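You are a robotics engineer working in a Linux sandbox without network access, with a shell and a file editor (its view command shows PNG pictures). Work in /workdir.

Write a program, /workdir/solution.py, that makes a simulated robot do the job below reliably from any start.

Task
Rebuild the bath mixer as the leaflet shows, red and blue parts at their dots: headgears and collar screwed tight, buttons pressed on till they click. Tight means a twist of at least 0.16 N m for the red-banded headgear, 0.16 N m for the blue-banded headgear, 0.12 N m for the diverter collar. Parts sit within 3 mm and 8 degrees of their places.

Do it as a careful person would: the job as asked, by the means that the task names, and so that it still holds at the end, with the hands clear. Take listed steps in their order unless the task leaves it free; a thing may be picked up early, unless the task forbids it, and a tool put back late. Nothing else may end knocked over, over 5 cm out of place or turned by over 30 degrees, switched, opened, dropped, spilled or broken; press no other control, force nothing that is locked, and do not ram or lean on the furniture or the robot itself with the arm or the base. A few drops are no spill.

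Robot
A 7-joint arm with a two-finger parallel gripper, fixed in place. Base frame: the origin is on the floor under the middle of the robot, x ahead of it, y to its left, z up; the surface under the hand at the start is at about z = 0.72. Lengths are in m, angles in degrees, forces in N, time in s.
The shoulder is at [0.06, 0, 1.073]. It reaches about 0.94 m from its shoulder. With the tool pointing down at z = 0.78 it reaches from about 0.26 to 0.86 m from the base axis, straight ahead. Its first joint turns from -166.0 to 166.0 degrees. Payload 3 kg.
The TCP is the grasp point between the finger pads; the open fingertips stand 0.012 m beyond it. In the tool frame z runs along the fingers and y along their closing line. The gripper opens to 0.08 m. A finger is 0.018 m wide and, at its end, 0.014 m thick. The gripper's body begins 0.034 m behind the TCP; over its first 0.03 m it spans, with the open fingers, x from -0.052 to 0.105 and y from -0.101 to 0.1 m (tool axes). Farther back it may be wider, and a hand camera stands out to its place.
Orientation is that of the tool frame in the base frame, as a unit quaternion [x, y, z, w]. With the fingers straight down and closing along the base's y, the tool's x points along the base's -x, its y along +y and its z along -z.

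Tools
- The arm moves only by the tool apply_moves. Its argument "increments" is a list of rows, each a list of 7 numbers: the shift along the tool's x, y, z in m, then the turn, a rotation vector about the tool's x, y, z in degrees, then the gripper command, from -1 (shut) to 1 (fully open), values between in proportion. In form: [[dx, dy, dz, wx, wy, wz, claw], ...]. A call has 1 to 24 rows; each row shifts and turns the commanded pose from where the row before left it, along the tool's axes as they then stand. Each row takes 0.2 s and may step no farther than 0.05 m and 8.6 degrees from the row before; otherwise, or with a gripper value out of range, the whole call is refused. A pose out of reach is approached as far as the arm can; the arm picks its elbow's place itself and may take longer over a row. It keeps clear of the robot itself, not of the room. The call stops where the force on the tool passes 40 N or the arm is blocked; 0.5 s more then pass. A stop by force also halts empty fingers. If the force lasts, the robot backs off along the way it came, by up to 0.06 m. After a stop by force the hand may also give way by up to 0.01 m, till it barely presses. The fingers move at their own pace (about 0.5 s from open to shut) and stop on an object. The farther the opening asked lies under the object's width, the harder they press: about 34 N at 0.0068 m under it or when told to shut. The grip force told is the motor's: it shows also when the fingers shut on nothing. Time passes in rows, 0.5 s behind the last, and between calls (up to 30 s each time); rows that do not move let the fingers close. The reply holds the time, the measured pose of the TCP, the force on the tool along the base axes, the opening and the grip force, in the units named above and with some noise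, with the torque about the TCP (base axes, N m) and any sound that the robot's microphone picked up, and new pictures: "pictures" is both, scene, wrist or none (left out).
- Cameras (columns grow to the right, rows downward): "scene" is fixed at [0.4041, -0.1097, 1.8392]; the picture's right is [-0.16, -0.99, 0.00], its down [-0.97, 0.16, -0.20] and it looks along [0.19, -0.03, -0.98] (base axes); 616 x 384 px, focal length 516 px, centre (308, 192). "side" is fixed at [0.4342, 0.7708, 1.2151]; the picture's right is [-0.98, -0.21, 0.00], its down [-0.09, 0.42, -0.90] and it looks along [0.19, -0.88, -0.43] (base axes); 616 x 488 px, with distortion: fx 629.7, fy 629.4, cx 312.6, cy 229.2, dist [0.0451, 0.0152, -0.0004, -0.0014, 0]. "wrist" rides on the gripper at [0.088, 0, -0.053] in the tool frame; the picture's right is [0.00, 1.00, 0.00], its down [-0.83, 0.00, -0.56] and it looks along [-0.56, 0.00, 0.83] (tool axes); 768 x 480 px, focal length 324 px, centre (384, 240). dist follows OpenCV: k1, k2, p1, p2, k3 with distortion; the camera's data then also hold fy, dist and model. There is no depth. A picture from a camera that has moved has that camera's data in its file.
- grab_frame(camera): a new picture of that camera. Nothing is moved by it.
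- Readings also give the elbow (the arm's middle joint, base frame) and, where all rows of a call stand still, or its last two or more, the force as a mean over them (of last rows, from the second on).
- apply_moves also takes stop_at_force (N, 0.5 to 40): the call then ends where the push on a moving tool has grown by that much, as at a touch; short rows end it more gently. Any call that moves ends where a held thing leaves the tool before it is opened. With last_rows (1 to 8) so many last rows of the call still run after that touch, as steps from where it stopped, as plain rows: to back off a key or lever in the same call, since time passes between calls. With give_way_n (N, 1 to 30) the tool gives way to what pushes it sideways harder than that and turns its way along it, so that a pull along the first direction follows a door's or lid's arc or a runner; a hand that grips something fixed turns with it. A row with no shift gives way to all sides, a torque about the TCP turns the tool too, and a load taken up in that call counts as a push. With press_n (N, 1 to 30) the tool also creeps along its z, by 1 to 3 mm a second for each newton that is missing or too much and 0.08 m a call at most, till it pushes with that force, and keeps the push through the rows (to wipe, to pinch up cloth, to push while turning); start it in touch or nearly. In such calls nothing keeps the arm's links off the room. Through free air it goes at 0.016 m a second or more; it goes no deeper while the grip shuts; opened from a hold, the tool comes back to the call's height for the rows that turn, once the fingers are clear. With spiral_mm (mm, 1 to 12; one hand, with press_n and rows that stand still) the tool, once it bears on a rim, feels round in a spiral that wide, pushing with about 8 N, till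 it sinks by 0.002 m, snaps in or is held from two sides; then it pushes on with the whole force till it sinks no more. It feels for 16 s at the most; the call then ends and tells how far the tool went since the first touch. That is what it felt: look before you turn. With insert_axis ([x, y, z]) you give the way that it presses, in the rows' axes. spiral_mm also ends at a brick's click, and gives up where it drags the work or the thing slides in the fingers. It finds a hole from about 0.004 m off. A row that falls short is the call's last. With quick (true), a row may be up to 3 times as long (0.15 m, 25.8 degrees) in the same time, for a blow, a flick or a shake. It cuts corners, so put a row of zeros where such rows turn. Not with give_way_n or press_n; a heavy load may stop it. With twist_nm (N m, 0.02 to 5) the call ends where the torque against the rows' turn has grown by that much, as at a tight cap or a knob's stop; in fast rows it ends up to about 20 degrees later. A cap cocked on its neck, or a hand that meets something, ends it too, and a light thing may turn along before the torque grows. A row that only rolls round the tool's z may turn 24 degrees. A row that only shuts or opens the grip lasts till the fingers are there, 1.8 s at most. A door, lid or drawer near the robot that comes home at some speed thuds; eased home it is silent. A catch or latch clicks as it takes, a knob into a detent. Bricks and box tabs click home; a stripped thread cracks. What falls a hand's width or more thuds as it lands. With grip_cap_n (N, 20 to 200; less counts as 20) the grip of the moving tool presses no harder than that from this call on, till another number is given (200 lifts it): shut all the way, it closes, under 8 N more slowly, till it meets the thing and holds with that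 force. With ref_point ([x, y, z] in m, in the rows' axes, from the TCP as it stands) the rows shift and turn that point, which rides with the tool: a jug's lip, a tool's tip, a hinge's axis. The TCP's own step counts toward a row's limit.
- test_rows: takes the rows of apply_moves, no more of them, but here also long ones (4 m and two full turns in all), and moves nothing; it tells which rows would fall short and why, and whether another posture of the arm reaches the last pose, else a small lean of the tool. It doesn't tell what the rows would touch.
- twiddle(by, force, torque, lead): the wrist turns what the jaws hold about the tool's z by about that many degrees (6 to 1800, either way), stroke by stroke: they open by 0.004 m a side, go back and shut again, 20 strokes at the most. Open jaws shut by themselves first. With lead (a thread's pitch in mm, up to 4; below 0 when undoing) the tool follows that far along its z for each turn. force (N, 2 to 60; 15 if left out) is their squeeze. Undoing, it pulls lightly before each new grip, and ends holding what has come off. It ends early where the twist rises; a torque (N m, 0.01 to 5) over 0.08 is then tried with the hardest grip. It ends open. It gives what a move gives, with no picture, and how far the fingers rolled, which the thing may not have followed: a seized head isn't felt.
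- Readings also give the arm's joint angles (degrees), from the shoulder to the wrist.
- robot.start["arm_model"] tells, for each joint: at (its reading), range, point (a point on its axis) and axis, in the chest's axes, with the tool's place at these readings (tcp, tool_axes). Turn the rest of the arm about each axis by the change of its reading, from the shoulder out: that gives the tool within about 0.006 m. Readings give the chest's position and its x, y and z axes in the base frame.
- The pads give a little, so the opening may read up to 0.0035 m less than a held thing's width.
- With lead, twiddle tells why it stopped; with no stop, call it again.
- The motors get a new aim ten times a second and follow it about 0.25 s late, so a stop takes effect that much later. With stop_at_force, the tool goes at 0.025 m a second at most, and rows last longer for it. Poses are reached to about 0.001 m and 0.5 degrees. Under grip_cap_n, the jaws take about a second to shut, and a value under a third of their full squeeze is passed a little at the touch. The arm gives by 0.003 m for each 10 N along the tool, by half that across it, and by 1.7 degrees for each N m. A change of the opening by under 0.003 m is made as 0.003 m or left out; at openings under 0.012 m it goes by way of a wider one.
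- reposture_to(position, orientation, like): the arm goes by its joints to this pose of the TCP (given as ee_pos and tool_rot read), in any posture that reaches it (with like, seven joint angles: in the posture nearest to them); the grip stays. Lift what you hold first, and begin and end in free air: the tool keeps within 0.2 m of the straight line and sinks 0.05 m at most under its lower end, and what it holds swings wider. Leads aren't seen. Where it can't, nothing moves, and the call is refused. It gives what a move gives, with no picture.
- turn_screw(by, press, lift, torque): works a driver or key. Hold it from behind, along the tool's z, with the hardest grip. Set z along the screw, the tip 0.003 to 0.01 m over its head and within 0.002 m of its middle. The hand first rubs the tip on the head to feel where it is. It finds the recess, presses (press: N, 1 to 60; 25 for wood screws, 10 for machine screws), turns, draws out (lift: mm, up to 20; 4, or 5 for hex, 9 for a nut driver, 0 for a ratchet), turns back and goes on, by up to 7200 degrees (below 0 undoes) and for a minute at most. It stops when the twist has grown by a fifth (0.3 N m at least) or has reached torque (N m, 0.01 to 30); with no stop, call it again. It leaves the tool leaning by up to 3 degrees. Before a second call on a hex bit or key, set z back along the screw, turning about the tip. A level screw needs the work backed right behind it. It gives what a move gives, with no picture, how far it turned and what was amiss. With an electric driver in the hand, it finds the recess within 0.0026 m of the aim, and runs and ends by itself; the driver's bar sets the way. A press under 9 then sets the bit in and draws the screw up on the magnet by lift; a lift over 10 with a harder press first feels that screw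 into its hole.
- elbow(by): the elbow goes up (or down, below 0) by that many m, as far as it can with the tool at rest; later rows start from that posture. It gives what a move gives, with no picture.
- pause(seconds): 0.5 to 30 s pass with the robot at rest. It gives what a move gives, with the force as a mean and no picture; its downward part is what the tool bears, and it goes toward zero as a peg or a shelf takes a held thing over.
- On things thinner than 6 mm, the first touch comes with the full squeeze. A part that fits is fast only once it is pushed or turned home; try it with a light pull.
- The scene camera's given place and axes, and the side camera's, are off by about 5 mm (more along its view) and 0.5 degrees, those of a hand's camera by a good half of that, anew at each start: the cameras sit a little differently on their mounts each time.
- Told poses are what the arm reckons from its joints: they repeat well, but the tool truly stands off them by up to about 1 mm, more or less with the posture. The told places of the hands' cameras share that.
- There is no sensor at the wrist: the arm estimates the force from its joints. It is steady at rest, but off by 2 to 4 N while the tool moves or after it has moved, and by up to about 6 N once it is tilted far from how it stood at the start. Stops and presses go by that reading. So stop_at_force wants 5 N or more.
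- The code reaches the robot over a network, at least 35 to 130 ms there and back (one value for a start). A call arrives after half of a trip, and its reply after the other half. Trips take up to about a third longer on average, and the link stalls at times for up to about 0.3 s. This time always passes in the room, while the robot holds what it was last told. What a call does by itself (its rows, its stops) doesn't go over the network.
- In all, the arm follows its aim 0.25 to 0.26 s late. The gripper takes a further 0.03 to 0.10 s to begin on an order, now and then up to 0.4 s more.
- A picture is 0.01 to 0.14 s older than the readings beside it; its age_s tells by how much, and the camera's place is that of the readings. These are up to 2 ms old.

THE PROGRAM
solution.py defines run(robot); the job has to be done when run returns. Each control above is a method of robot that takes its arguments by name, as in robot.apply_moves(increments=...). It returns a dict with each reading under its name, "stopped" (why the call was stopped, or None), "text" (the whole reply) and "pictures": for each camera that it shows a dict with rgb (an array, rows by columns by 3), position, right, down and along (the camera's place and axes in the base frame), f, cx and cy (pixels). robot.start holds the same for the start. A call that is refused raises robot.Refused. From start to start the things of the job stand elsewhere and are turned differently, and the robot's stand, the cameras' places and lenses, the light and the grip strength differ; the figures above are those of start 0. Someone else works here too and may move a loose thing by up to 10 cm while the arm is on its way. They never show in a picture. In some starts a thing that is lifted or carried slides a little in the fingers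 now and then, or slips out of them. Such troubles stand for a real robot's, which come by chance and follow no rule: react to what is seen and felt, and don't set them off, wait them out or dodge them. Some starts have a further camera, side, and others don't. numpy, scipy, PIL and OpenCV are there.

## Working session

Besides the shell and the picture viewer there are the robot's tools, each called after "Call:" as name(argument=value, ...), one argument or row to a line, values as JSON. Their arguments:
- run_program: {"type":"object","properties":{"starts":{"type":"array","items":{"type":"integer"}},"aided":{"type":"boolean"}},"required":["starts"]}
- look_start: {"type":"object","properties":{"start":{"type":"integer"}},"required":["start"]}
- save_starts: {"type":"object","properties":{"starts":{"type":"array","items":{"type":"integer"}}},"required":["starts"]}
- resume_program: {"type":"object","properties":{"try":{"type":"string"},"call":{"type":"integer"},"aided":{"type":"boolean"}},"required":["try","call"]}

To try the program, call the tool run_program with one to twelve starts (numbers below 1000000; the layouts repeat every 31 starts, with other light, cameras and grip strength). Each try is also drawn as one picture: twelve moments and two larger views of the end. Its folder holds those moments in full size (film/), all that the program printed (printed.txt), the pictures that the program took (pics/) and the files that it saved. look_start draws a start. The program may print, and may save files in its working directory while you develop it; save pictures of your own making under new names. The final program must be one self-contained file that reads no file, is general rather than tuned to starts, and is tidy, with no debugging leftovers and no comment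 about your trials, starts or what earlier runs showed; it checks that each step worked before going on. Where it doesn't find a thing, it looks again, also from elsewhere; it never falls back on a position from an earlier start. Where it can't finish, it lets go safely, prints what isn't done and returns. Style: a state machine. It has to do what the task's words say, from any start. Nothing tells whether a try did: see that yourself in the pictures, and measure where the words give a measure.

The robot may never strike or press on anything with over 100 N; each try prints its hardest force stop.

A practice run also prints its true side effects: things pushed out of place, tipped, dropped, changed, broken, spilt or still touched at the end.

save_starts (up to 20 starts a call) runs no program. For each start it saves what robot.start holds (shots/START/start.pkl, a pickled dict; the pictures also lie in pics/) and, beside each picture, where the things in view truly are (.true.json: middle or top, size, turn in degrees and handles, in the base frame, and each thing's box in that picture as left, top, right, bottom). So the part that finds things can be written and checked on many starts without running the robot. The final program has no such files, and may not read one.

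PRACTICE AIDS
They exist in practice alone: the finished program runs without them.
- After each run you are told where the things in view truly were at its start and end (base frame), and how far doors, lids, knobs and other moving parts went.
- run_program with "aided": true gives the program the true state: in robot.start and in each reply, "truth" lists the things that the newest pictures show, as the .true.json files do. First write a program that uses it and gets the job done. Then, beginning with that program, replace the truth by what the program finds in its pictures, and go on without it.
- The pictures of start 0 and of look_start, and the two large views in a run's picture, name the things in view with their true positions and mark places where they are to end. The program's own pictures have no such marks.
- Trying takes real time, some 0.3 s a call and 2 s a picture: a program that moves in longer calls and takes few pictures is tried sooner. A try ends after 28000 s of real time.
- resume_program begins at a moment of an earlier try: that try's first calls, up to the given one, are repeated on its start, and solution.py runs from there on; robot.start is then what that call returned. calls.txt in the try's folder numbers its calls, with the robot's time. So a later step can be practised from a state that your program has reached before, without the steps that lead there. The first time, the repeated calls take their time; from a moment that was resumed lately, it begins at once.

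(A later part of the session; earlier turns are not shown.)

```bash
cd /workdir && ls runs/036_start120 && cat runs/036_start120/printed.txt && wc -l runs/036_start120/calls.txt && ls runs/036_start120/pics | wc -l && ls src && wc -l src/*
```

```text
calls.txt
film
film.png
pics
printed.txt
solution.py
The diverter piston is fitted.
The diverter collar slipped out of the fingers.
Not done: diverter collar, hot jumper, cold jumper, hot ring, cold ring, hot headgear, cold headgear, hot shroud, cold shroud, hot handle, cold handle, hot button, cold button.
388 runs/036_start120/calls.txt
254
a_head.py
b_picture.py
c_shapes.py
d_things.py
e_find.py
f_arm.py
g_job.py
  100 src/a_head.py
   98 src/b_picture.py
  232 src/c_shapes.py
  137 src/d_things.py
  221 src/e_find.py
  336 src/f_arm.py
  563 src/g_job.py
 1687 total
```

View /workdir/runs/036_start120/film.png

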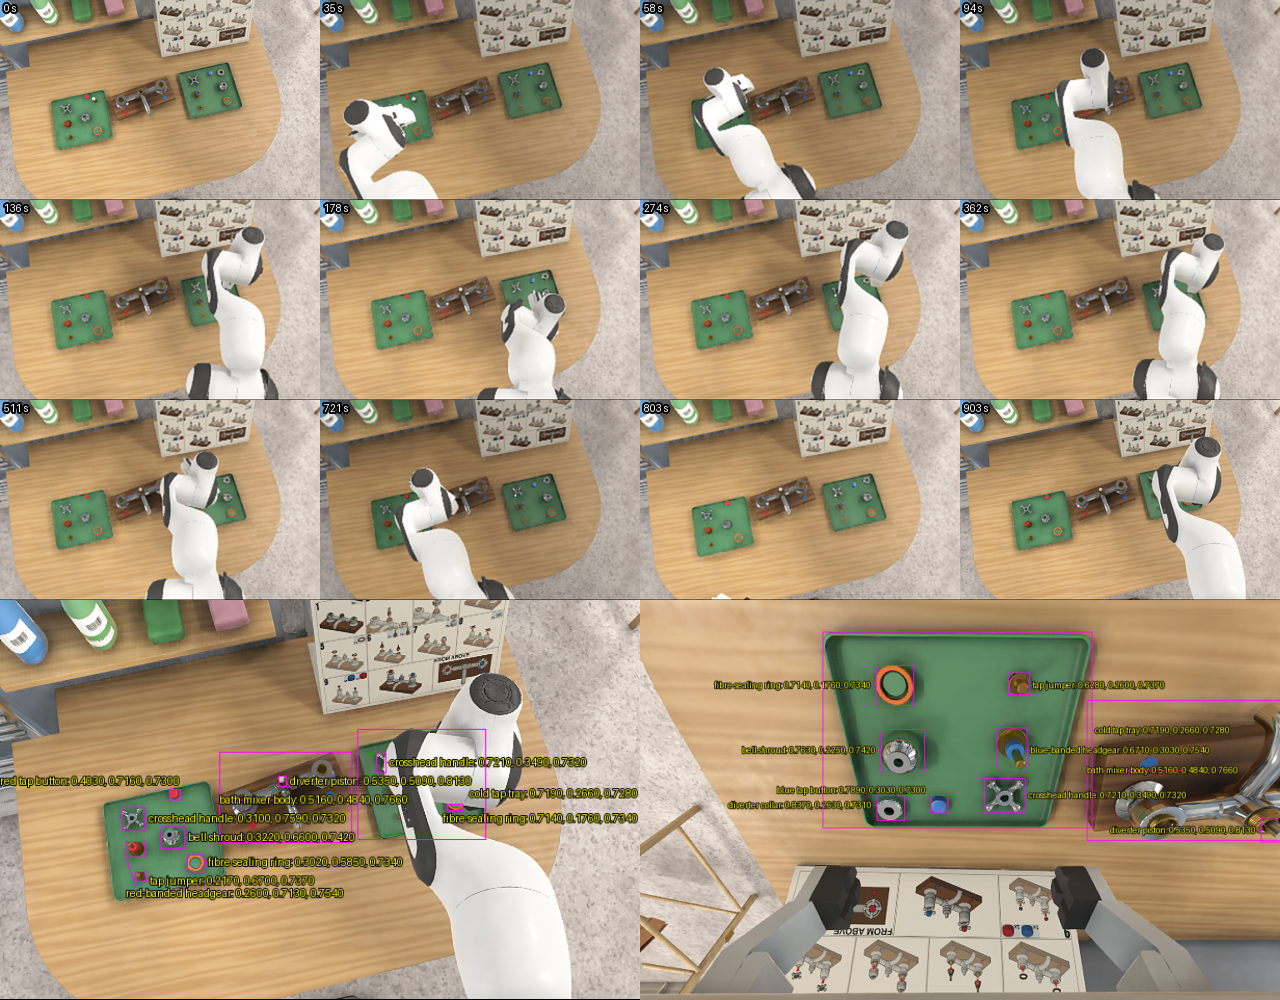

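```bash
cd /workdir && cat src/g_job.py | sed -n 1,330p
```

```text
# ---------------------------------------------------------------- the job

class State(Enum):
    FIND_BODY = auto()
    MEASURE_BODY = auto()
    NEXT_PART = auto()
    SURVEY = auto()
    SEARCH = auto()
    MEASURE = auto()
    PULL_TRAY = auto()
    PICK = auto()
    PUT_DOWN = auto()
    CARRY = auto()
    INSERT = auto()
    PRESS = auto()
    SCREW = auto()
    TIGHTEN = auto()
    UNSCREW = auto()
    CHECK = auto()
    GIVE_UP = auto()
    RETURN_TRAYS = auto()
    PARK = auto()
    DONE = auto()


PATIENCE = 24
AFTER_PATIENCE = {State.GIVE_UP: State.RETURN_TRAYS, State.RETURN_TRAYS: State.PARK, State.PARK: State.DONE}
AFTER_BLOCK = {State.PULL_TRAY: State.SURVEY, State.PICK: State.SEARCH, State.PUT_DOWN: State.SEARCH,
               State.INSERT: State.CHECK, State.SCREW: State.TIGHTEN}
OVERVIEW = 0.92
CLEAR = 0.805


class Job:
    """The state machine: each state is a method that returns the next state."""

    def __init__(self, robot):
        self.arm = Arm(robot)
        self.bench = Bench()
        self.calibrated = False
        self.then = State.NEXT_PART     # where to go on once the body has been measured
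        self.visits = Counter()         # how often each state has run for the part in work
        self.part = None                # the part in work
        self.leads = []                 # the poses where it may be
        self.lookouts = []              # the places and wrist angles from which it is yet to be sought
        self.misses = []                # the grips that have failed on it
        self.goal = None                # where it is to sit, as seen from close by
        self.fast = False               # whether it has been felt to be tight or heard to click

    def run(self):
        state = State.FIND_BODY
        while state is not State.DONE:
            self.visits[state] += 1
            state = self.step(state) if self.visits[state] <= PATIENCE else AFTER_PATIENCE.get(state, State.GIVE_UP)
        missing = [part.name for part in self.bench.parts if not part.fitted]
        print("Not done: " + ", ".join(missing) + "." if missing else "The mixer is rebuilt.")

    def step(self, state):
        arm = self.arm
        try:
            try:
                return getattr(self, state.name.lower())()
            except (Blocked, arm.robot.Refused):
                print(f"A move was stopped in {state.name}.")
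                if arm.held is None:
                    arm.grip(max(arm.opening, arm.width + 0.008))
                arm.feel(0.03 * UP, force=20)
                return AFTER_BLOCK.get(state, state) if arm.held is None else state
        except Dropped:
            print(f"The {self.part.name} slipped out of the fingers.")
            arm.held, self.part.strayed = None, True
            arm.grip(self.part.width + 2 * PLAY)
            self.seek_from(arm.tool.place)
            return State.CHECK if gap(arm.tool.place, self.bench.seat(self.part).place) < 0.02 else State.SEARCH

    # ------------------------------------------------------------ getting about

    def hang(self, tool):
        """How far the hand, or what it holds, reaches down below the TCP."""
        low = underside(tool, HAND + finger_boxes(self.arm.opening))
        if self.arm.held is not None:
            pose = tool.times(self.arm.held)
            low = min(low, pose.place[2] + lowest(self.part, pose.turn))
        return tool.place[2] - low

    def has_room(self, tools):
        cloud, boxes = self.bench.obstacles(tools[0].place), HAND + finger_boxes(self.arm.opening)
        return all(clearance(tool, boxes, cloud) > 0.01 for tool in tools)

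    def travel(self, goal):
        """Goes to the goal by way of a height where neither the hand nor what it holds meets anything."""
        arm = self.arm
        if arm.held is None and gap(arm.aim.place, goal.place) < 0.01 and arm.aim.place[2] > CLEAR:
            if self.has_room(path(arm.aim, goal, 0.02)):
                return arm.move(goal)
        level = max(self.bench.top + max(self.hang(arm.aim), self.hang(goal)) + 0.012, goal.place[2])
        arm.rise(level)
        arm.move(goal.at(level))
        if level > goal.place[2] + MM:
            arm.move(goal, 0.02)

    def look_from(self, place, yaw):
        self.travel(pointing_down(within_reach(place), yaw))
        return self.arm.look()

    def look_round(self, place, z, angles):
        """Pictures of a place from several sides, from as near, as low and as far apart as leaves the hand room."""
        place, outward = within_reach(at_height(place, z)), azimuth(place)
        for back, share, lift in product((0, 0.05, 0.1, 0.2), (1, 0.7, 0.45, 0.2), np.arange(0, 0.07, 0.01)):
            lookout = place + lift * UP - back * heading(outward)
            views = [pointing_down(lookout, outward + share * angle) for angle in angles]
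            if self.has_room([views[0], *path(views[0], views[-1], 1)]):
                break
        if wrist_angle(self.arm.aim) > 0:
            views.reverse()
        self.travel(views[0])
        pictures = [self.arm.look()]
        for view in views[1:]:
            self.arm.roll(wrist_angle(view) - wrist_angle(self.arm.aim))
            pictures.append(self.arm.look())
        return pictures

    def inspect(self, place, z, fit):
        """The score and the pose that fit finds in close pictures; if the score is poor, it looks from other sides."""
        found = []
        for angles in ((-85, 0, 85), (-55, 25, 55)):
            found.append(fit(self.look_round(place, z, angles)))
            if found[-1][0] > 0.45:
                break
        return max(found, key=first)

    def reach_for(self, tool, opening):
        """Opens the hand above that pose and feels its way down to it; tells whether it got there untouched."""
        arm, near = self.arm, tool.shifted(-0.03 * tool.axis)
        arm.opening = opening
        self.travel(near.at(max(near.place[2], CLEAR + 0.005)))
        if not all(arm.feel(goal.place - arm.aim.place) for goal in (near, tool)):
            return False
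        arm.settle(tool)
        return True

    def let_go(self, opening):
        """Opens the hand and draws it back along the fingers."""
        self.arm.held = None
        self.arm.grip(opening)
        self.arm.withdraw(-0.03 * self.arm.aim.axis)

    # ------------------------------------------------------------ the body

    def find_body(self):
        for radius, angle in ((0.5, 0), (0.42, 30), (0.6, -30)):
            for direction in (20, -15, 55, -50, 90):
                picture = self.look_from(SHOULDER + radius * heading(direction) + 1.0 * UP, direction + angle)
                body = next(body_candidates(picture), None)
                if body is not None:
                    self.bench.body = body
                    return State.MEASURE_BODY
        return State.GIVE_UP

    def measure_body(self):
        """Measures the body from all round. The first time, this also tells how the camera sits on the hand."""
        body = self.bench.body
        pictures = [self.look_from(body.apply([-0.03, 0, 0.25]), body.yaw)]
        body = min(body_candidates(pictures[0]), key=lambda seen: gap(seen.place, body.place), default=None)
        if body is None:
            return State.FIND_BODY
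        self.bench.body = body
        if self.calibrated:
            pictures += self.look_round(body.place, OVERVIEW, (-50, 50))
            body = refine(pictures, self.bench.mixer(), body.at(TABLE), [0.005, 0.005, MM, 0, 0, 2],
                          reaches=FAR_REACHES)
        else:
            pictures += self.look_round(body.place, TABLE + 0.14, (-80, -30, 30, 80))
            for side in (1, -1):
                pictures += self.look_round(body.apply([0, side * TAP_PITCH, 0]), TABLE + 0.13, (-60, 60))
            self.arm.mount, body = calibrate(pictures, body)
        if self.bench.mixer().score(pictures, body) < (0.35 if self.calibrated else 0.55):
            return State.MEASURE_BODY
        self.bench.body, self.calibrated = body, True
        return self.then

    # ------------------------------------------------------------ finding the next part

    def next_part(self):
        self.part = next((part for part in self.bench.parts if not part.fitted), None)
        if self.part is None:
            return State.RETURN_TRAYS
        self.visits, self.misses = Counter(), []
        self.seek_from(self.bench.tray(self.part.tray).place)
        return State.SURVEY

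    def seek_from(self, place):
        """Plans where a search is to look: round that place first, then ever farther off, then all again askew."""
        grid = [self.bench.body.apply([x, y, 0]) for x in (0.02, -0.12, -0.26) for y in (0, 0.2, -0.2, 0.4, -0.4)]
        grid.sort(key=lambda other: gap(other, place))
        self.lookouts = [(place, angle) for angle in (0, 80, -80)]
        self.lookouts += [(other, angle) for angle in (0, 70) for other in grid]

    def look_at_tray(self, side):
        """A picture of the whole tray, which also updates the tray's pose; None if there is no such picture."""
        tray = self.bench.tray(side)
        for height, angle in ((0, 0), (0, 0), (0.05, 0), (0.1, 25), (0.1, -25)):
            picture = self.look_from(at_height(tray.apply([-0.035, 0, 0]), OVERVIEW + height), tray.yaw + angle)
            seen, whole = min(trays_in(picture), key=lambda each: gap(each[0].place, tray.place), default=(tray, False))
            if gap(seen.place, tray.place) < 0.2:
                tray = seen if whole else Pose(seen.place, tray.turn)
                if whole:
                    self.bench.trays[side] = tray
                    self.bench.homes.setdefault(side, tray)
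                    return picture
        return None

    def survey(self):
        """Looks over the part's tray, and notes where each of its parts stands now."""
        self.arm.opening = WIDE
        picture = self.look_at_tray(self.part.tray)
        if picture is None:
            return State.SEARCH
        loose = [part for part in self.bench.parts if part.tray == self.part.tray and not part.fitted]
        found = survey(picture, loose, self.bench.screens(picture.tool.place, loose))
        for part, poses in found.items():
            part.pose = poses[0] if poses else part.pose
        self.leads = found[self.part][:2]
        return State.MEASURE

    def search(self):
        """Looks for a part that has strayed and may rest in any way, on the table, in a tray or on the board."""
        part, bench = self.part, self.bench
        self.arm.opening, part.pose, part.strayed = WIDE, None, True
        while self.lookouts:
            place, angle = self.lookouts.pop(0)
            picture = self.look_round(place, OVERVIEW - 0.03, [angle])[0]
            hits = [(score, pose) for level in (TABLE + TRAY_FLOOR / 2, TABLE + BOARD.high[2])
                    for score, pose in spot(picture, part, level, turns_at(part, part.leans), bench.solids(), 0.17)
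                    if score > 0.2 and abs(bench.floor(pose.place) - level) < 0.005]
            hits = [(score - 2 * gap(middle_of(part, pose), place), pose) for score, pose in hits]
            self.leads = [pose for _, pose in distinct(hits, part)[:2]]
            if self.leads:
                return State.MEASURE
        return State.GIVE_UP

    def measure(self):
        """Takes a close look at the best lead."""
        if not self.leads:
            return State.SEARCH
        part, bench = self.part, self.bench
        lead = part.pose = self.leads.pop(0)
        middle = middle_of(part, lead)
        if gap(middle, SHOULDER) > REACH and bench.tray_under(middle) is not None:
            return State.PULL_TRAY
        self.arm.opening = WIDE
        screens = bench.screens(middle, [part])

        def fit(pictures):
            score, pose = pin_down(pictures, part, lead, screens)
            return (score, pose) if score > 0.45 and not part.strayed else any_way_up(pictures, part, middle, screens)

        score, pose = self.inspect(middle, max(TABLE + 0.1, middle[2] + part.lathe.height / 2 + 0.035), fit)
        part.pose = None
        if score > 0.35 and not (part.strayed and bench.taken(part, pose)):
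            if gap(middle_of(part, pose), middle) < 0.012:
                part.pose = pose
                return State.PICK
            self.leads.insert(0, pose)
        return State.MEASURE

    # ------------------------------------------------------------ the trays

    def drag_tray(self, side, shift):
        """Slides a tray over the table by its near wall."""
        tray, boxes = self.bench.trays[side], HAND + finger_boxes(0.022)
        places = [tray.apply([0.0015 - TRAY_SIZE[0] / 2, y, 0.021]) for y in (0, 0.02, -0.02, 0.04, -0.04)]
        cloud = points_on(self.bench.solids())
        tool = max((pointing_down(place, tray.yaw + angle) for place in places for angle in (90, -90)),
                   key=lambda tool: merit(tool, boxes, cloud, 90 * side))
        if self.reach_for(tool, 0.022):
            self.arm.grip(0)
            if 0.001 < self.arm.width < 0.006:
                self.arm.feel(shift, 0.005, force=20)
                self.bench.shift_tray(side, at_height(self.arm.tool.place - tool.place, 0))
        self.let_go(0.022)

    def pull_tray(self):
        """Pulls the tray along its own length till its parts are within reach."""
        part, bench = self.part, self.bench
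        side = bench.tray_under(middle_of(part, part.pose))
        way = -heading(bench.trays[side].yaw - 2 * side)
        places = [middle_of(other, other.pose) for other in bench.parts_in(side)]
        length = 0.02
        while max(gap(place + length * way, SHOULDER) for place in places) > REACH - 0.008 and length < 0.15:
            length += 0.005
        self.drag_tray(side, length * way)
        self.leads = [part.pose]
        return State.MEASURE if part.strayed else State.SURVEY

    def return_trays(self):
        """Pushes each tray back till it is seen where it stood."""
        self.arm.opening = WIDE
        for side, home in self.bench.homes.items():
            if self.look_at_tray(side) and gap(self.bench.trays[side].place, home.place) > 0.012:
                self.drag_tray(side, home.place - self.bench.trays[side].place)
                return State.RETURN_TRAYS
        return State.PARK

    # ------------------------------------------------------------ picking and carrying

    def best_grip(self):
        """The grip that leaves the hand most room and is unlike those that have failed; None if there is no room."""
        part, bench = self.part, self.bench
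        middle = middle_of(part, part.pose)
        cloud, walls = bench.obstacles(middle, [part]), points_on(bench.walls())

        def worth(grip):
            tool, boxes = grip.tool, HAND + finger_boxes(grip.opening) + finger_boxes(grip.width)
            failures = sum(gap(miss.place, tool.place) < 0.004 and abs(miss.matrix[:, 1] @ tool.matrix[:, 1]) > 0.85
                           for miss in self.misses)
            return merit(tool, boxes, cloud) - grip.cost - 0.012 * failures

        choices = [grip for grip in grips(part, bench.floor(middle)) if not straddles(grip, walls)]
        grip = max(choices, key=worth, default=None)
        return grip if grip and clearance(grip.tool, HAND, cloud) > 0 else None

    def pick(self):
        """Feels its way round the part, looks whether it is still there, grips it and lifts it free."""
        part, arm, grip = self.part, self.arm, self.best_grip()
        if grip is None:
            return State.SEARCH
        screens = self.bench.screens(part.pose.place, [part])
```

```bash
cd /workdir && cat src/g_job.py | sed -n 330,563p
```

```text
        screens = self.bench.screens(part.pose.place, [part])
        if self.reach_for(grip.tool, grip.opening):
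            score, _ = best_shift([arm.look()], part.model, part.pose, lattice([0.0015, 0.0015, 0], 0.5 * MM), screens)
            if score > 0.22:
                arm.grip(0)
                picture = arm.look()
                held = picture.tool.inverse().times(part.pose)
                square = held.lean > 172 and grip.width == part.width
                least, most = (grip.width - 0.003, grip.width + 0.0015) if square else (0.005, grip.width + 0.004)
                if least < arm.width < most:
                    arm.held = gripped(picture, part, held, screens) if square else held
                    if arm.feel(0.025 * UP, force=15):
                        part.pose = None
                        return State.CARRY if square else State.PUT_DOWN
        self.misses.append(grip.tool)
        self.let_go(grip.opening)
        return State.SEARCH if part.strayed else State.SURVEY

    def put_down(self):
        """Sets the part down on the bare table, as upright as the hand can turn it, to be taken anew."""
        part, arm = self.part, self.arm
        _, tool = min(placings(part, arm.held, self.bench.bare_spot(part)), key=first)
        self.travel(tool.shifted(0.05 * UP))
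        arm.feel(tool.place - arm.aim.place, 0.002, force=9)
        arm.ease_off()
        pose, part.strayed = arm.tool.times(arm.held), True
        self.leads = [pose]
        self.seek_from(pose.place)
        self.let_go(arm.width + 2 * PLAY)
        return State.MEASURE

    def holds_well(self, picture):
        """Looks how the part sits in the fingers now; tells whether that is clear."""
        if self.arm.width < 0.3 * self.part.width:
            raise Dropped
        score, self.arm.held = watch(picture, self.part, self.arm.held)
        return score > 0.12

    def carry(self):
        """Brings the part over its seat, and looks at both from there."""
        part, arm, bench = self.part, self.arm, self.bench
        seat, boxes = bench.seat(part), HAND + finger_boxes(part.width + 2 * PLAY)
        cloud = bench.obstacles(seat.place, [part])
        tool = max(tool_poses(part, seat.shifted(0.003 * UP), arm.held),
                   key=lambda tool: merit(tool, boxes, cloud, 40 if part.twist else 0))
        spin = tool.times(arm.held).turn
        self.travel(Pose(at_height(seat.place, bench.top + 0.012), spin).times(arm.held.inverse()))
        picture = arm.look()
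        if not self.holds_well(picture):
            return State.PUT_DOWN
        screens = part.model.placed(picture.tool.times(arm.held)) + [(box, bench.body) for box in PIPES]
        body = refine([picture], bench.mixer(), bench.body, [MM, MM, 0, 0, 0, 0.5], screens)
        if bench.mixer().score([picture], body, screens) < 0.25 or gap(body.place, bench.body.place) > 0.003:
            self.then = State.CARRY
            return State.MEASURE_BODY
        self.goal = Pose(body.apply([0, part.side * TAP_PITCH, part.seat]), spin)
        return State.INSERT

    # ------------------------------------------------------------ fitting

    def foot(self):
        """The height of the held part's foot over the body's."""
        return self.arm.tool.apply(self.arm.held.place)[2] - self.bench.body.place[2]

    def holding_at(self, foot):
        """The tool's pose that has the held part on its goal's axis, with its foot at that height."""
        return self.goal.at(self.bench.body.place[2] + foot).times(self.arm.held.inverse())

    def line_up(self, stack, hover):
        """Brings the part close above what it goes on, and onto its axis; tells whether it sits well in the fingers."""
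        arm, body = self.arm, self.bench.body
        arm.feel(self.holding_at(hover).place - arm.aim.place)
        picture = arm.look()
        if not self.holds_well(picture):
            return False
        axis = refine([picture], stack, Pose(at_height(self.goal.place, body.place[2]), body.turn),
                      [0.7 * MM, 0.7 * MM, 0, 0, 0, 0], self.part.model.placed(picture.tool.times(arm.held)), (2, 1.5))
        self.goal = Pose(at_height(axis.place, self.goal.place[2]), self.goal.turn)
        arm.settle(self.holding_at(hover))
        return True

    def enter(self, depth, spread):
        """Lowers the part; where it catches, it tries so far to each side. Tells whether it went in."""
        arm, lined_up = self.arm, self.arm.aim
        for offset in [ZERO, ZERO] + [spread * heading(angle) for angle in (0, 180, 60, 240, 120, 300)]:
            arm.follow(path(arm.aim, lined_up.shifted(offset).at(arm.aim.place[2]), MM))
            arm.feel((depth - self.foot()) * UP, 0.002)
            arm.ease_off()
            if self.foot() < max(self.part.entered, depth + 1.7 * MM):
                return True
            arm.withdraw(0.004 * UP)
        return False

    def push_in(self, depth):
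        """Pushes the piston's seals down the bore. The arm gives under the load, so it goes on by what is left."""
        for _ in range(8):
            left = self.foot() - depth
            if left < MM or not self.arm.feel(-left * UP, 0.0015, force=30) or self.arm.reply["wrist_force"][2] > 30:
                break
        self.arm.ease_off()

    def insert(self):
        """Puts the part into its place. If that fails twice, it is put down and taken anew."""
        part, arm = self.part, self.arm
        stack, again = self.bench.stack(part.side), self.visits[State.INSERT] % 2 == 0
        hover = max(pose.place[2] + lathe.height for lathe, pose in stack.pieces) + 0.005
        if not self.line_up(stack, hover):
            return State.PUT_DOWN
        arm.clicked = self.fast = False
        depth = max(part.depth, FLANGE + FINGERTIPS - arm.held.place[2])
        if not self.enter(depth, (1.6 if again else 0.8) * MM):
            arm.feel((hover - self.foot()) * UP)
            return State.PUT_DOWN if again else State.CARRY
        if part.twist:
            arm.held = None
            return State.SCREW
        if part.kind == "piston":
            self.push_in(depth)
        self.let_go(part.width + 2 * PLAY)
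        self.fast = arm.clicked
        return State.PRESS if part.kind in ("piston", "button") and not self.fast else State.CHECK

    def press(self):
        """Presses the piston or a button home with the shut fingertips."""
        arm = self.arm
        touch = self.goal.place[2] + self.part.lathe.height + FINGERTIPS
        above = pointing_down(at_height(self.goal.place, touch + 0.022), arm.aim.yaw)
        arm.move(above, 0.01)
        arm.grip(0)
        if arm.feel(-0.014 * UP, 0.003, force=33):
            arm.feel(-0.025 * UP, 0.0012, force=33)
        arm.withdraw(above.place - arm.aim.place)
        self.fast = arm.clicked
        return State.CHECK

    def take_at(self, foot, tips, wrist):
        """Lets go of the screwed part, turns the wrist to that angle and takes the part again."""
        arm = self.arm
        arm.grip(self.part.girth + 0.008)
        arm.roll(wrist - wrist_angle(arm.aim))
        place = at_height(self.goal.place, self.bench.body.place[2] + foot + tips + FINGERTIPS)
        arm.settle(pointing_down(place, arm.tool.yaw))
        arm.grip(0)

    def screw(self):
        """Runs the part down its thread to just short of its seat."""
        for foot in self.part.seat + THREAD * np.linspace(1, 0.2, 5):
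            self.take_at(foot, self.part.tips, 100)
            self.arm.roll(-200)
        return State.TIGHTEN

    def twist_borne(self):
        """Turns on a little, holds still and lets go. The twist that the part bore is the drop in the torque."""
        arm = self.arm
        arm.follow([arm.aim.spun(angle) for angle in (1, 2, 3, 4, 4, 4, 4)])
        loaded = arm.reply["torque"][2]
        arm.grip(self.part.girth + 0.008)
        arm.follow([arm.aim] * 3)
        return loaded - arm.reply["torque"][2]

    def tighten(self):
        """Turns on slowly, a headgear by its hexagon, till the part has borne more than its twist three times."""
        part, arm = self.part, self.arm
        twist, proofs = part.twist + 0.08, []
        for _ in range(24):
            wrist = wrist_angle(arm.aim)
            self.take_at(part.seat, HEXAGON if part.kind == "headgear" else part.tips, wrist + 120 * (wrist < -30))
            arm.follow([arm.aim.spun(angle) for angle in np.linspace(0, 20 if proofs else 60, 25)[1:]], twist_nm=twist)
            borne = self.twist_borne()
            if borne > twist:
                proofs.append(borne)
            if len(proofs) == 3:
                print(f"The {part.name} bears a twist of {np.median(proofs):.2f} N m.")
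                break
        self.fast = len(proofs) == 3
        self.let_go(part.girth + 0.008)
        return State.CHECK

    def unscrew(self):
        """Undoes a part that has not run down its thread, so that it can be started again."""
        part = self.part
        for foot in part.seat + THREAD * np.linspace(0.5, 1, 6):
            self.take_at(foot, part.tips, -100)
            self.arm.roll(200)
        self.let_go(part.girth + 0.008)
        self.leads = [part.pose]
        return State.MEASURE

    def check(self):
        """Looks whether the part sits in its place, and chooses the remedy if it doesn't."""
        part, bench = self.part, self.bench
        self.arm.opening, part.pose = WIDE, bench.seat(part)
        body_scores = []

        def fit(pictures):
            mixer, screens = bench.mixer(), part.model.placed(part.pose)
            bench.body = refine(pictures, mixer, bench.body, [2 * MM, 2 * MM, 0, 0, 0, 1], screens, FAR_REACHES)
            body_scores.append(mixer.score(pictures, bench.body, screens))
            return on_stack(pictures, part, bench.seat(part), bench.screens(part.pose.place, [part]))

        score, part.pose = self.inspect(part.pose.place, part.pose.place[2] + part.lathe.height + 0.035, fit)
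        if max(body_scores) < 0.36 and self.visits[State.MEASURE_BODY] < 2:
            self.then = State.CHECK
            return State.MEASURE_BODY
        seat = bench.seat(part)
        if score < 0.3:
            self.seek_from(seat.place)
            return State.SEARCH
        on_axis = gap(part.pose.place, seat.place) < 0.0028 and part.pose.lean < 7
        square = part.kind != "handle" or abs(wrap(part.pose.yaw - seat.yaw, 90)) < 6
        seated = on_axis and square and part.pose.place[2] < seat.place[2] + 0.002
        if seated and (self.fast or not (part.twist or part.kind == "button")):
            part.fitted = True
            print(f"The {part.name} is fitted.")
            return State.NEXT_PART
        part.strayed, self.goal = True, seat
        if part.twist:
            return State.TIGHTEN if seated else State.UNSCREW
        return State.PRESS if on_axis and part.kind in ("piston", "button") else State.PICK

    # ------------------------------------------------------------ the end

    def give_up(self):
        if self.arm.held is not None:
            self.put_down()
        return State.RETURN_TRAYS

    def park(self):
        self.arm.rise(OVERVIEW + 0.03)
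        return State.DONE


def run(robot):
    Job(robot).run()
```

```bash
cd /workdir && sed -n 60,200p runs/036_start120/calls.txt | cut -c1-150
```

```text
60 96.9 s apply_moves
61 98.5 s apply_moves
62 99.3 s apply_moves
63 101.0 s apply_moves
64 103.6 s apply_moves
65 104.4 s apply_moves
66 105.4 s apply_moves
67 106.3 s apply_moves
68 110.6 s apply_moves
69 111.8 s apply_moves
70 114.9 s apply_moves
71 117.7 s apply_moves
72 118.5 s apply_moves
73 119.3 s apply_moves
74 120.1 s apply_moves
75 121.4 s apply_moves
76 124.2 s apply_moves
77 125.2 s apply_moves
78 127.0 s apply_moves
79 129.2 s apply_moves
80 132.3 s apply_moves
81 133.1 s apply_moves
82 136.3 s apply_moves
83 137.3 s apply_moves
84 138.1 s apply_moves
85 139.7 s apply_moves
86 140.4 s apply_moves
87 142.1 s apply_moves
88 142.8 s apply_moves
89 148.8 s apply_moves
90 152.2 s apply_moves
91 154.9 s apply_moves
92 155.7 s apply_moves
93 156.5 s apply_moves
94 157.3 s apply_moves
95 158.1 s apply_moves
96 159.3 s apply_moves
97 160.1 s apply_moves
98 162.7 s apply_moves
99 164.1 s apply_moves
100 165.2 s apply_moves
101 167.5 s apply_moves
102 168.3 s apply_moves
103 174.0 s apply_moves
104 175.2 s apply_moves
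105 178.3 s apply_moves
106 181.1 s apply_moves
107 181.9 s apply_moves
108 182.7 s apply_moves
109 184.1 s apply_moves
110 186.3 s apply_moves
111 187.5 s apply_moves
112 189.3 s apply_moves
113 191.0 s apply_moves
114 193.0 s apply_moves
115 194.2 s apply_moves
116 195.0 s apply_moves
117 196.6 s apply_moves
118 197.3 s apply_moves
119 198.9 s apply_moves
120 199.7 s apply_moves
121 214.9 s apply_moves
122 218.3 s apply_moves
123 220.6 s apply_moves
124 221.5 s apply_moves
125 223.3 s apply_moves
126 225.1 s apply_moves
127 228.1 s apply_moves
128 228.9 s apply_moves
129 233.1 s apply_moves
130 234.1 s apply_moves
131 234.8 s apply_moves
132 236.4 s apply_moves
133 237.2 s apply_moves
134 238.9 s apply_moves
135 239.8 s apply_moves
136 258.9 s apply_moves
137 262.4 s apply_moves
138 264.7 s apply_moves
139 265.7 s apply_moves
140 267.5 s apply_moves
141 269.4 s apply_moves
142 273.7 s apply_moves
143 274.5 s apply_moves
144 277.0 s apply_moves
145 278.2 s apply_moves
146 279.0 s apply_moves
147 280.6 s apply_moves
148 281.4 s apply_moves
149 283.0 s apply_moves
150 283.8 s apply_moves
151 301.4 s apply_moves
152 304.8 s apply_moves
153 307.2 s apply_moves
154 308.2 s apply_moves
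155 309.9 s apply_moves
156 311.7 s apply_moves
157 313.7 s apply_moves
158 314.5 s apply_moves
159 320.3 s apply_moves
160 321.3 s apply_moves
161 322.1 s apply_moves
162 323.8 s apply_moves
163 324.6 s apply_moves
164 326.2 s apply_moves
165 327.0 s apply_moves
166 343.5 s apply_moves
167 346.9 s apply_moves
168 349.1 s apply_moves
169 350.1 s apply_moves
170 351.9 s apply_moves
171 353.7 s apply_moves
172 354.7 s apply_moves
173 355.5 s apply_moves
174 361.1 s apply_moves
175 362.3 s apply_moves
176 363.1 s apply_moves
177 364.7 s apply_moves
178 365.5 s apply_moves
179 367.1 s apply_moves
180 367.9 s apply_moves
181 382.4 s apply_moves
182 385.8 s apply_moves
183 388.1 s apply_moves
184 389.1 s apply_moves
185 390.8 s apply_moves
186 392.6 s apply_moves
187 394.6 s apply_moves
188 395.4 s apply_moves
189 400.9 s apply_moves
190 402.1 s apply_moves
191 402.8 s apply_moves
192 404.4 s apply_moves
193 405.2 s apply_moves
194 406.8 s apply_moves
195 407.6 s apply_moves
196 421.6 s apply_moves
197 422.4 s apply_moves
198 423.4 s apply_moves
199 424.1 s apply_moves
200 425.5 s apply_moves
```

```bash
cd /workdir && cat src/a_head.py src/c_shapes.py
```

```text
"""Rebuilds the bath mixer with one arm and its wrist camera.

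Lengths are in metres and angles in degrees; the outlines of the parts are listed in millimetres.
"""
from collections import Counter, namedtuple
from dataclasses import dataclass
from enum import Enum, auto
from functools import cached_property
from itertools import product

import cv2
import numpy as np
from scipy.optimize import least_squares
from scipy.spatial.distance import cdist
from scipy.spatial.transform import Rotation

MM = 0.001
UP = np.array([0.0, 0.0, 1.0])
ZERO = np.zeros(3)
TABLE = 0.72


def unit(v):
    return v / np.maximum(np.linalg.norm(v, axis=-1, keepdims=True), 1e-12)


def wrap(angle, period=360.0):
    return (angle + period / 2) % period - period / 2


def bearing(v):
    return float(np.degrees(np.arctan2(v[1], v[0])))


def heading(angle):
    return np.array([np.cos(np.radians(angle)), np.sin(np.radians(angle)), 0.0])


def turned(axis, angle):
    return Rotation.from_euler(axis, angle, degrees=True)


def gap(a, b):
    """Distance between two points as seen from above."""
    return float(np.hypot(a[0] - b[0], a[1] - b[1]))


def first(pair):
    return pair[0]


def at_height(p, z):
    return np.array([p[0], p[1], z])


class Pose:
    """A place and a turn. For a part, the place is the middle of its foot."""

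    def __init__(self, place, turn=None):
        self.place = np.array(place, float)
        self.turn = Rotation.identity() if turn is None else turn
        self.matrix = self.turn.as_matrix()

    def apply(self, points):
        return self.place + np.asarray(points) @ self.matrix.T

    def undo(self, points):
        return (points - self.place) @ self.matrix

    def times(self, other):
        return Pose(self.apply(other.place), self.turn * other.turn)

    def inverse(self):
        return Pose(self.undo(ZERO), self.turn.inv())

    def shifted(self, shift):
        return Pose(self.place + shift, self.turn)

    def spun(self, angle):
        """Turned about its own axis."""
        return Pose(self.place, self.turn * turned("z", angle))

    def at(self, z):
        return Pose(at_height(self.place, z), self.turn)

    @property
    def axis(self):
        return self.matrix[:, 2]

    @property
    def lean(self):
        return float(np.degrees(np.arccos(np.clip(self.axis[2], -1, 1))))

    @property
    def yaw(self):
        return bearing(self.matrix[:, 1]) - 90


def tool_pose(reply):
    return Pose(reply["ee_pos"], Rotation.from_quat(reply["tool_rot"]))


# ---------------------------------------------------------------- shapes and their fit to pictures

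class Box:
    """A block between two corners."""

    def __init__(self, one, other):
        self.low, self.high = np.minimum(one, other) * MM, np.maximum(one, other) * MM

    def hides(self, points, eye):
        way = np.where(np.abs(points - eye) < 1e-9, 1e-9, points - eye)
        a, b = (self.low - eye) / way, (self.high - eye) / way
        enter, leave = np.minimum(a, b).max(-1), np.maximum(a, b).min(-1)
        return (enter < leave) & (enter < 1)

    def distance(self, points):
        """How far the points are outside the block; below 0 inside it."""
        beyond = np.maximum(self.low - points, points - self.high)
        return np.linalg.norm(np.maximum(beyond, 0), axis=-1) + np.minimum(beyond.max(-1), 0)

    @cached_property
    def corners(self):
        return np.array(list(product(*zip(self.low, self.high))))

    @cached_property
    def cloud(self):
        """Points on the block's faces."""
        counts = np.ceil((self.high - self.low) / (6 * MM)).astype(int) + 1
        points = np.stack(np.meshgrid(*map(np.linspace, self.low, self.high, counts)), -1).reshape(-1, 3)
        return points[self.distance(points) > -1e-6]


class Lathe:
    """A turned solid. Its section runs up the outside; each corner is (radius, height, marks, paint).

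    The mark "o" says that the corner shows as a rim, "|" that the face after it shows its flanks.
    """
    CELL = 0.25 * MM
    MARCH = np.cumsum(np.linspace(0.9, 4.5, 24)) * MM

    def __init__(self, *corners):
        self.corners = [(c[0] * MM, c[1] * MM, *(c[2:] + ("", ""))[:2]) for c in corners]
        self.section = np.array([c[:2] for c in self.corners])
        self.radius, self.height = self.section.max(0)
        cells = np.round(self.section / self.CELL).astype(np.int32)
        solid = cv2.fillPoly(np.zeros(cells.max(0)[::-1] + 2, np.uint8), [cells], 1)
        solid = cv2.erode(solid, np.ones((3, 3), np.uint8))
        solid[0] = 0
        self.solid = solid > 0

    def faces(self):
        return zip(self.corners, self.corners[1:])

    def hides(self, points, eye):
        steps = points[:, None] + unit(eye - points)[:, None] * self.MARCH[:, None]
        column = np.minimum(np.hypot(steps[..., 0], steps[..., 1]) / self.CELL + 0.5, self.solid.shape[1] - 1)
        row = np.clip(steps[..., 2] / self.CELL + 0.5, 0, self.solid.shape[0] - 1)
        return self.solid[row.astype(int), column.astype(int)].any(1)

    def contour(self, eye, spacing):
        """Points on the rims and flanks, and the lines' directions there."""
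        points, directions = [np.zeros((0, 3))], [np.zeros((0, 3))]
        for radius, z, marks, _ in self.corners:
            if "o" in marks:
                spokes = spokes_for(radius, spacing)
                points.append(radius * spokes + z * UP)
                directions.append(np.cross(UP, spokes))
        for (r0, z0, marks, _), (r1, z1, _, _) in self.faces():
            if "|" in marks:
                cosine = (r0 + (r1 - r0) / (z1 - z0) * (eye[2] - z0)) / max(np.hypot(eye[0], eye[1]), 1e-6)
                count = max(1, round((z1 - z0) / spacing))
                for side in (1, -1) if abs(cosine) < 0.95 else ():
                    spoke = heading(bearing(eye) + side * np.degrees(np.arccos(cosine)))
                    low, high = r0 * spoke + z0 * UP, r1 * spoke + z1 * UP
                    points.append(low + np.outer((np.arange(count) + 0.5) / count, high - low))
                    directions.append(np.tile(unit(high - low), (count, 1)))
        return np.vstack(points), np.vstack(directions)

    def patches(self, spacing):
        """Points on each face, with the face's paint."""
        for (r0, z0, _, paint), (r1, z1, _, _) in self.faces():
            count = max(1, round(np.hypot(r1 - r0, z1 - z0) / spacing))
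            for share in (np.arange(count) + 0.5) / count:
                radius = r0 + share * (r1 - r0)
                yield paint, radius * spokes_for(radius, spacing) + (z0 + share * (z1 - z0)) * UP

    @cached_property
    def cloud(self):
        return np.vstack([points for _, points in self.patches(4 * MM)])


def spokes_for(radius, spacing):
    angles = np.linspace(0, 2 * np.pi, max(6, int(2 * np.pi * radius / spacing)), endpoint=False)
    return np.stack([np.cos(angles), np.sin(angles), 0 * angles], 1)


class Model:
    """Turned solids that are fixed to each other, each with its pose."""

    def __init__(self, *pieces):
        self.pieces = [piece if isinstance(piece, tuple) else (piece, Pose(ZERO)) for piece in pieces]

    def placed(self, pose):
        return [(lathe, pose.times(own)) for lathe, own in self.pieces]

    def contour(self, picture, pose, screens=(), spacing=1.5 * MM):
        """The contour points that the picture shows, and the contour's normals in the picture."""
        points, directions = [], []
        for lathe, own in self.placed(pose):
            p, d = lathe.contour(own.undo(picture.eye), spacing)
            points.append(own.apply(p))
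            directions.append(own.turn.apply(d))
        points, directions = np.vstack(points), np.vstack(directions)
        seen = picture.sees(points, [*self.placed(pose), *screens])
        points, directions = points[seen], directions[seen]
        along = unit(picture.project(points + 1e-4 * directions) - picture.project(points))
        return points, along[:, ::-1] * [-1, 1]

    def match(self, picture, pose, shifts, screens=(), broad=False):
        """How well the picture shows the model, up to 1, for each shift of the pose; None if it is out of sight.

        Lines that fall together count once, and a match that holds in one direction only counts for little.
        Chrome looks grey, and paint bright, only from above, where they mirror the ceiling.
        """
        points, normals = self.contour(picture, pose, screens, 2 * MM)
        if len(points) < 15:
            return None
        rays = unit(points - picture.eye) * np.linalg.norm(pose.place - picture.eye)
        weights = 1 / np.exp(-cdist(rays, rays, "sqeuclidean") / MM ** 2).sum(1)
        weights /= weights.sum()
        doubled = np.stack([normals[:, 0] ** 2 - normals[:, 1] ** 2, 2 * normals[:, 0] * normals[:, 1]], 1)
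        grain = sample(picture.broad_grain if broad else picture.grain, picture.project(points + shifts[:, None]))
        agreement = (grain * doubled).sum(2) * weights
        scores = agreement.sum(1) - 0.6 * np.linalg.norm(agreement @ (doubled - weights @ doubled), axis=1)
        shares = []
        from_above = min(pose.axis[2], unit(picture.eye - pose.place)[2]) > 0.7
        for paint, own in self.patches.items():
            points = pose.apply(own)
            points = points[picture.sees(points, [*self.placed(pose), *screens])]
            if len(points) >= 4 and (from_above or paint not in ("grey", "bright")):
                pixels = picture.project(points + shifts[:, None])
                shares.append(sample(picture.paints[paint] | picture.glare, pixels).mean(1))
        return scores - (0.6 * np.maximum(0.7 - np.mean(shares, 0), 0) if shares else 0)

    def in_sight(self, picture, pose, screens):
        """The share of the contour that the screens leave in sight."""
        left, whole = (len(self.contour(picture, pose, each, 3 * MM)[0]) for each in (screens, ()))
        return left / max(whole, 1)

    def score(self, pictures, pose, screens=()):
        """The mean match of the pictures. One in which the model is mostly hidden counts for little."""
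        scores = [(self.match(picture, pose, np.zeros((1, 3)), screens), self.in_sight(picture, pose, screens))
                  for picture in pictures]
        return float(np.mean([0 if score is None else score[0] * min(share / 0.5, 1) for score, share in scores]))

    def cloud(self, pose):
        """Points that lie close together all over the model."""
        return np.vstack([own.apply(points) for lathe, own in self.placed(pose)
                          for _, points in lathe.patches(1.5 * MM)])

    @cached_property
    def patches(self):
        found = {}
        for lathe, own in self.pieces:
            for paint, points in lathe.patches(3 * MM):
                found.setdefault(paint, []).append(own.apply(points))
        return {paint: np.vstack(points) for paint, points in found.items() if paint}


def points_on(solids):
    return np.vstack([np.zeros((0, 3))] + [pose.apply(solid.cloud) for solid, pose in solids])


def lattice(spans, step):
    """Shifts that fill a box, given by its half widths."""
    axes = [np.arange(-round(span / step), round(span / step) + 1) * step for span in spans]
    return np.stack(np.meshgrid(*axes), -1).reshape(-1, 3)


def best_shift(pictures, model, pose, shifts, screens=(), broad=False):
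    """The score and the pose of the shift that matches best."""
    scores = [model.match(picture, pose, shifts, screens, broad) for picture in pictures]
    scores = [score for score in scores if score is not None]
    if not scores:
        return -1.0, pose
    mean = np.mean(scores, 0)
    return float(mean.max()), Pose(pose.place + shifts[np.argmax(mean)], pose.turn)


FAR_REACHES = (4, 3, 2, 1.5)


def refine(pictures, model, pose, doubt, screens=(), reaches=(3, 2, 1.5), axes=None, mount=None):
    """Fits the model's contour to the edges in the pictures.

    doubt: how far the pose may be off, three shifts and three turns in the given axes (0: not at all).
    reaches: how many pixels to each side an edge is sought, round by round.
    With a mount given, the camera's mount error is fitted too, in place.
    """
    axes = Rotation.identity() if axes is None else axes
    scale = np.r_[doubt[:3], np.radians(doubt[3:]), MOUNT_DOUBT if mount is not None else []]
    free = scale > 0
    values = np.r_[np.zeros(6), mount if mount is not None else []]

    def posed(x):
        values[free] = x * scale[free]
        if mount is not None:
            mount[:] = values[6:]
            for picture in pictures:
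                picture.set_mount(mount)
        return Pose(pose.place + axes.apply(values[:3]), Rotation.from_rotvec(axes.apply(values[3:6])) * pose.turn)

    def errors(x):
        now = posed(x)
        off = np.concatenate([((picture.project(now.apply(own)) - found) * normals).sum(1)
                              for picture, own, found, normals in pairs]) / 0.5
        return np.r_[np.sign(off) * np.sqrt(np.log1p(off ** 2)) * 0.5, x]

    x = values[free] / scale[free]
    for reach in reaches:
        now, pairs = posed(x), []
        for picture in pictures:
            points, normals = model.contour(picture, now, screens)
            if len(points):
                pixels = picture.project(points)
                offset, good = picture.edges_near(pixels, normals, reach)
                edges = pixels + normals * offset[:, None]
                pairs.append((picture, now.undo(points)[good], edges[good], normals[good]))
        if pairs:
            x = least_squares(errors, x, max_nfev=12, xtol=1e-3, ftol=1e-4).x
    return posed(x)
```

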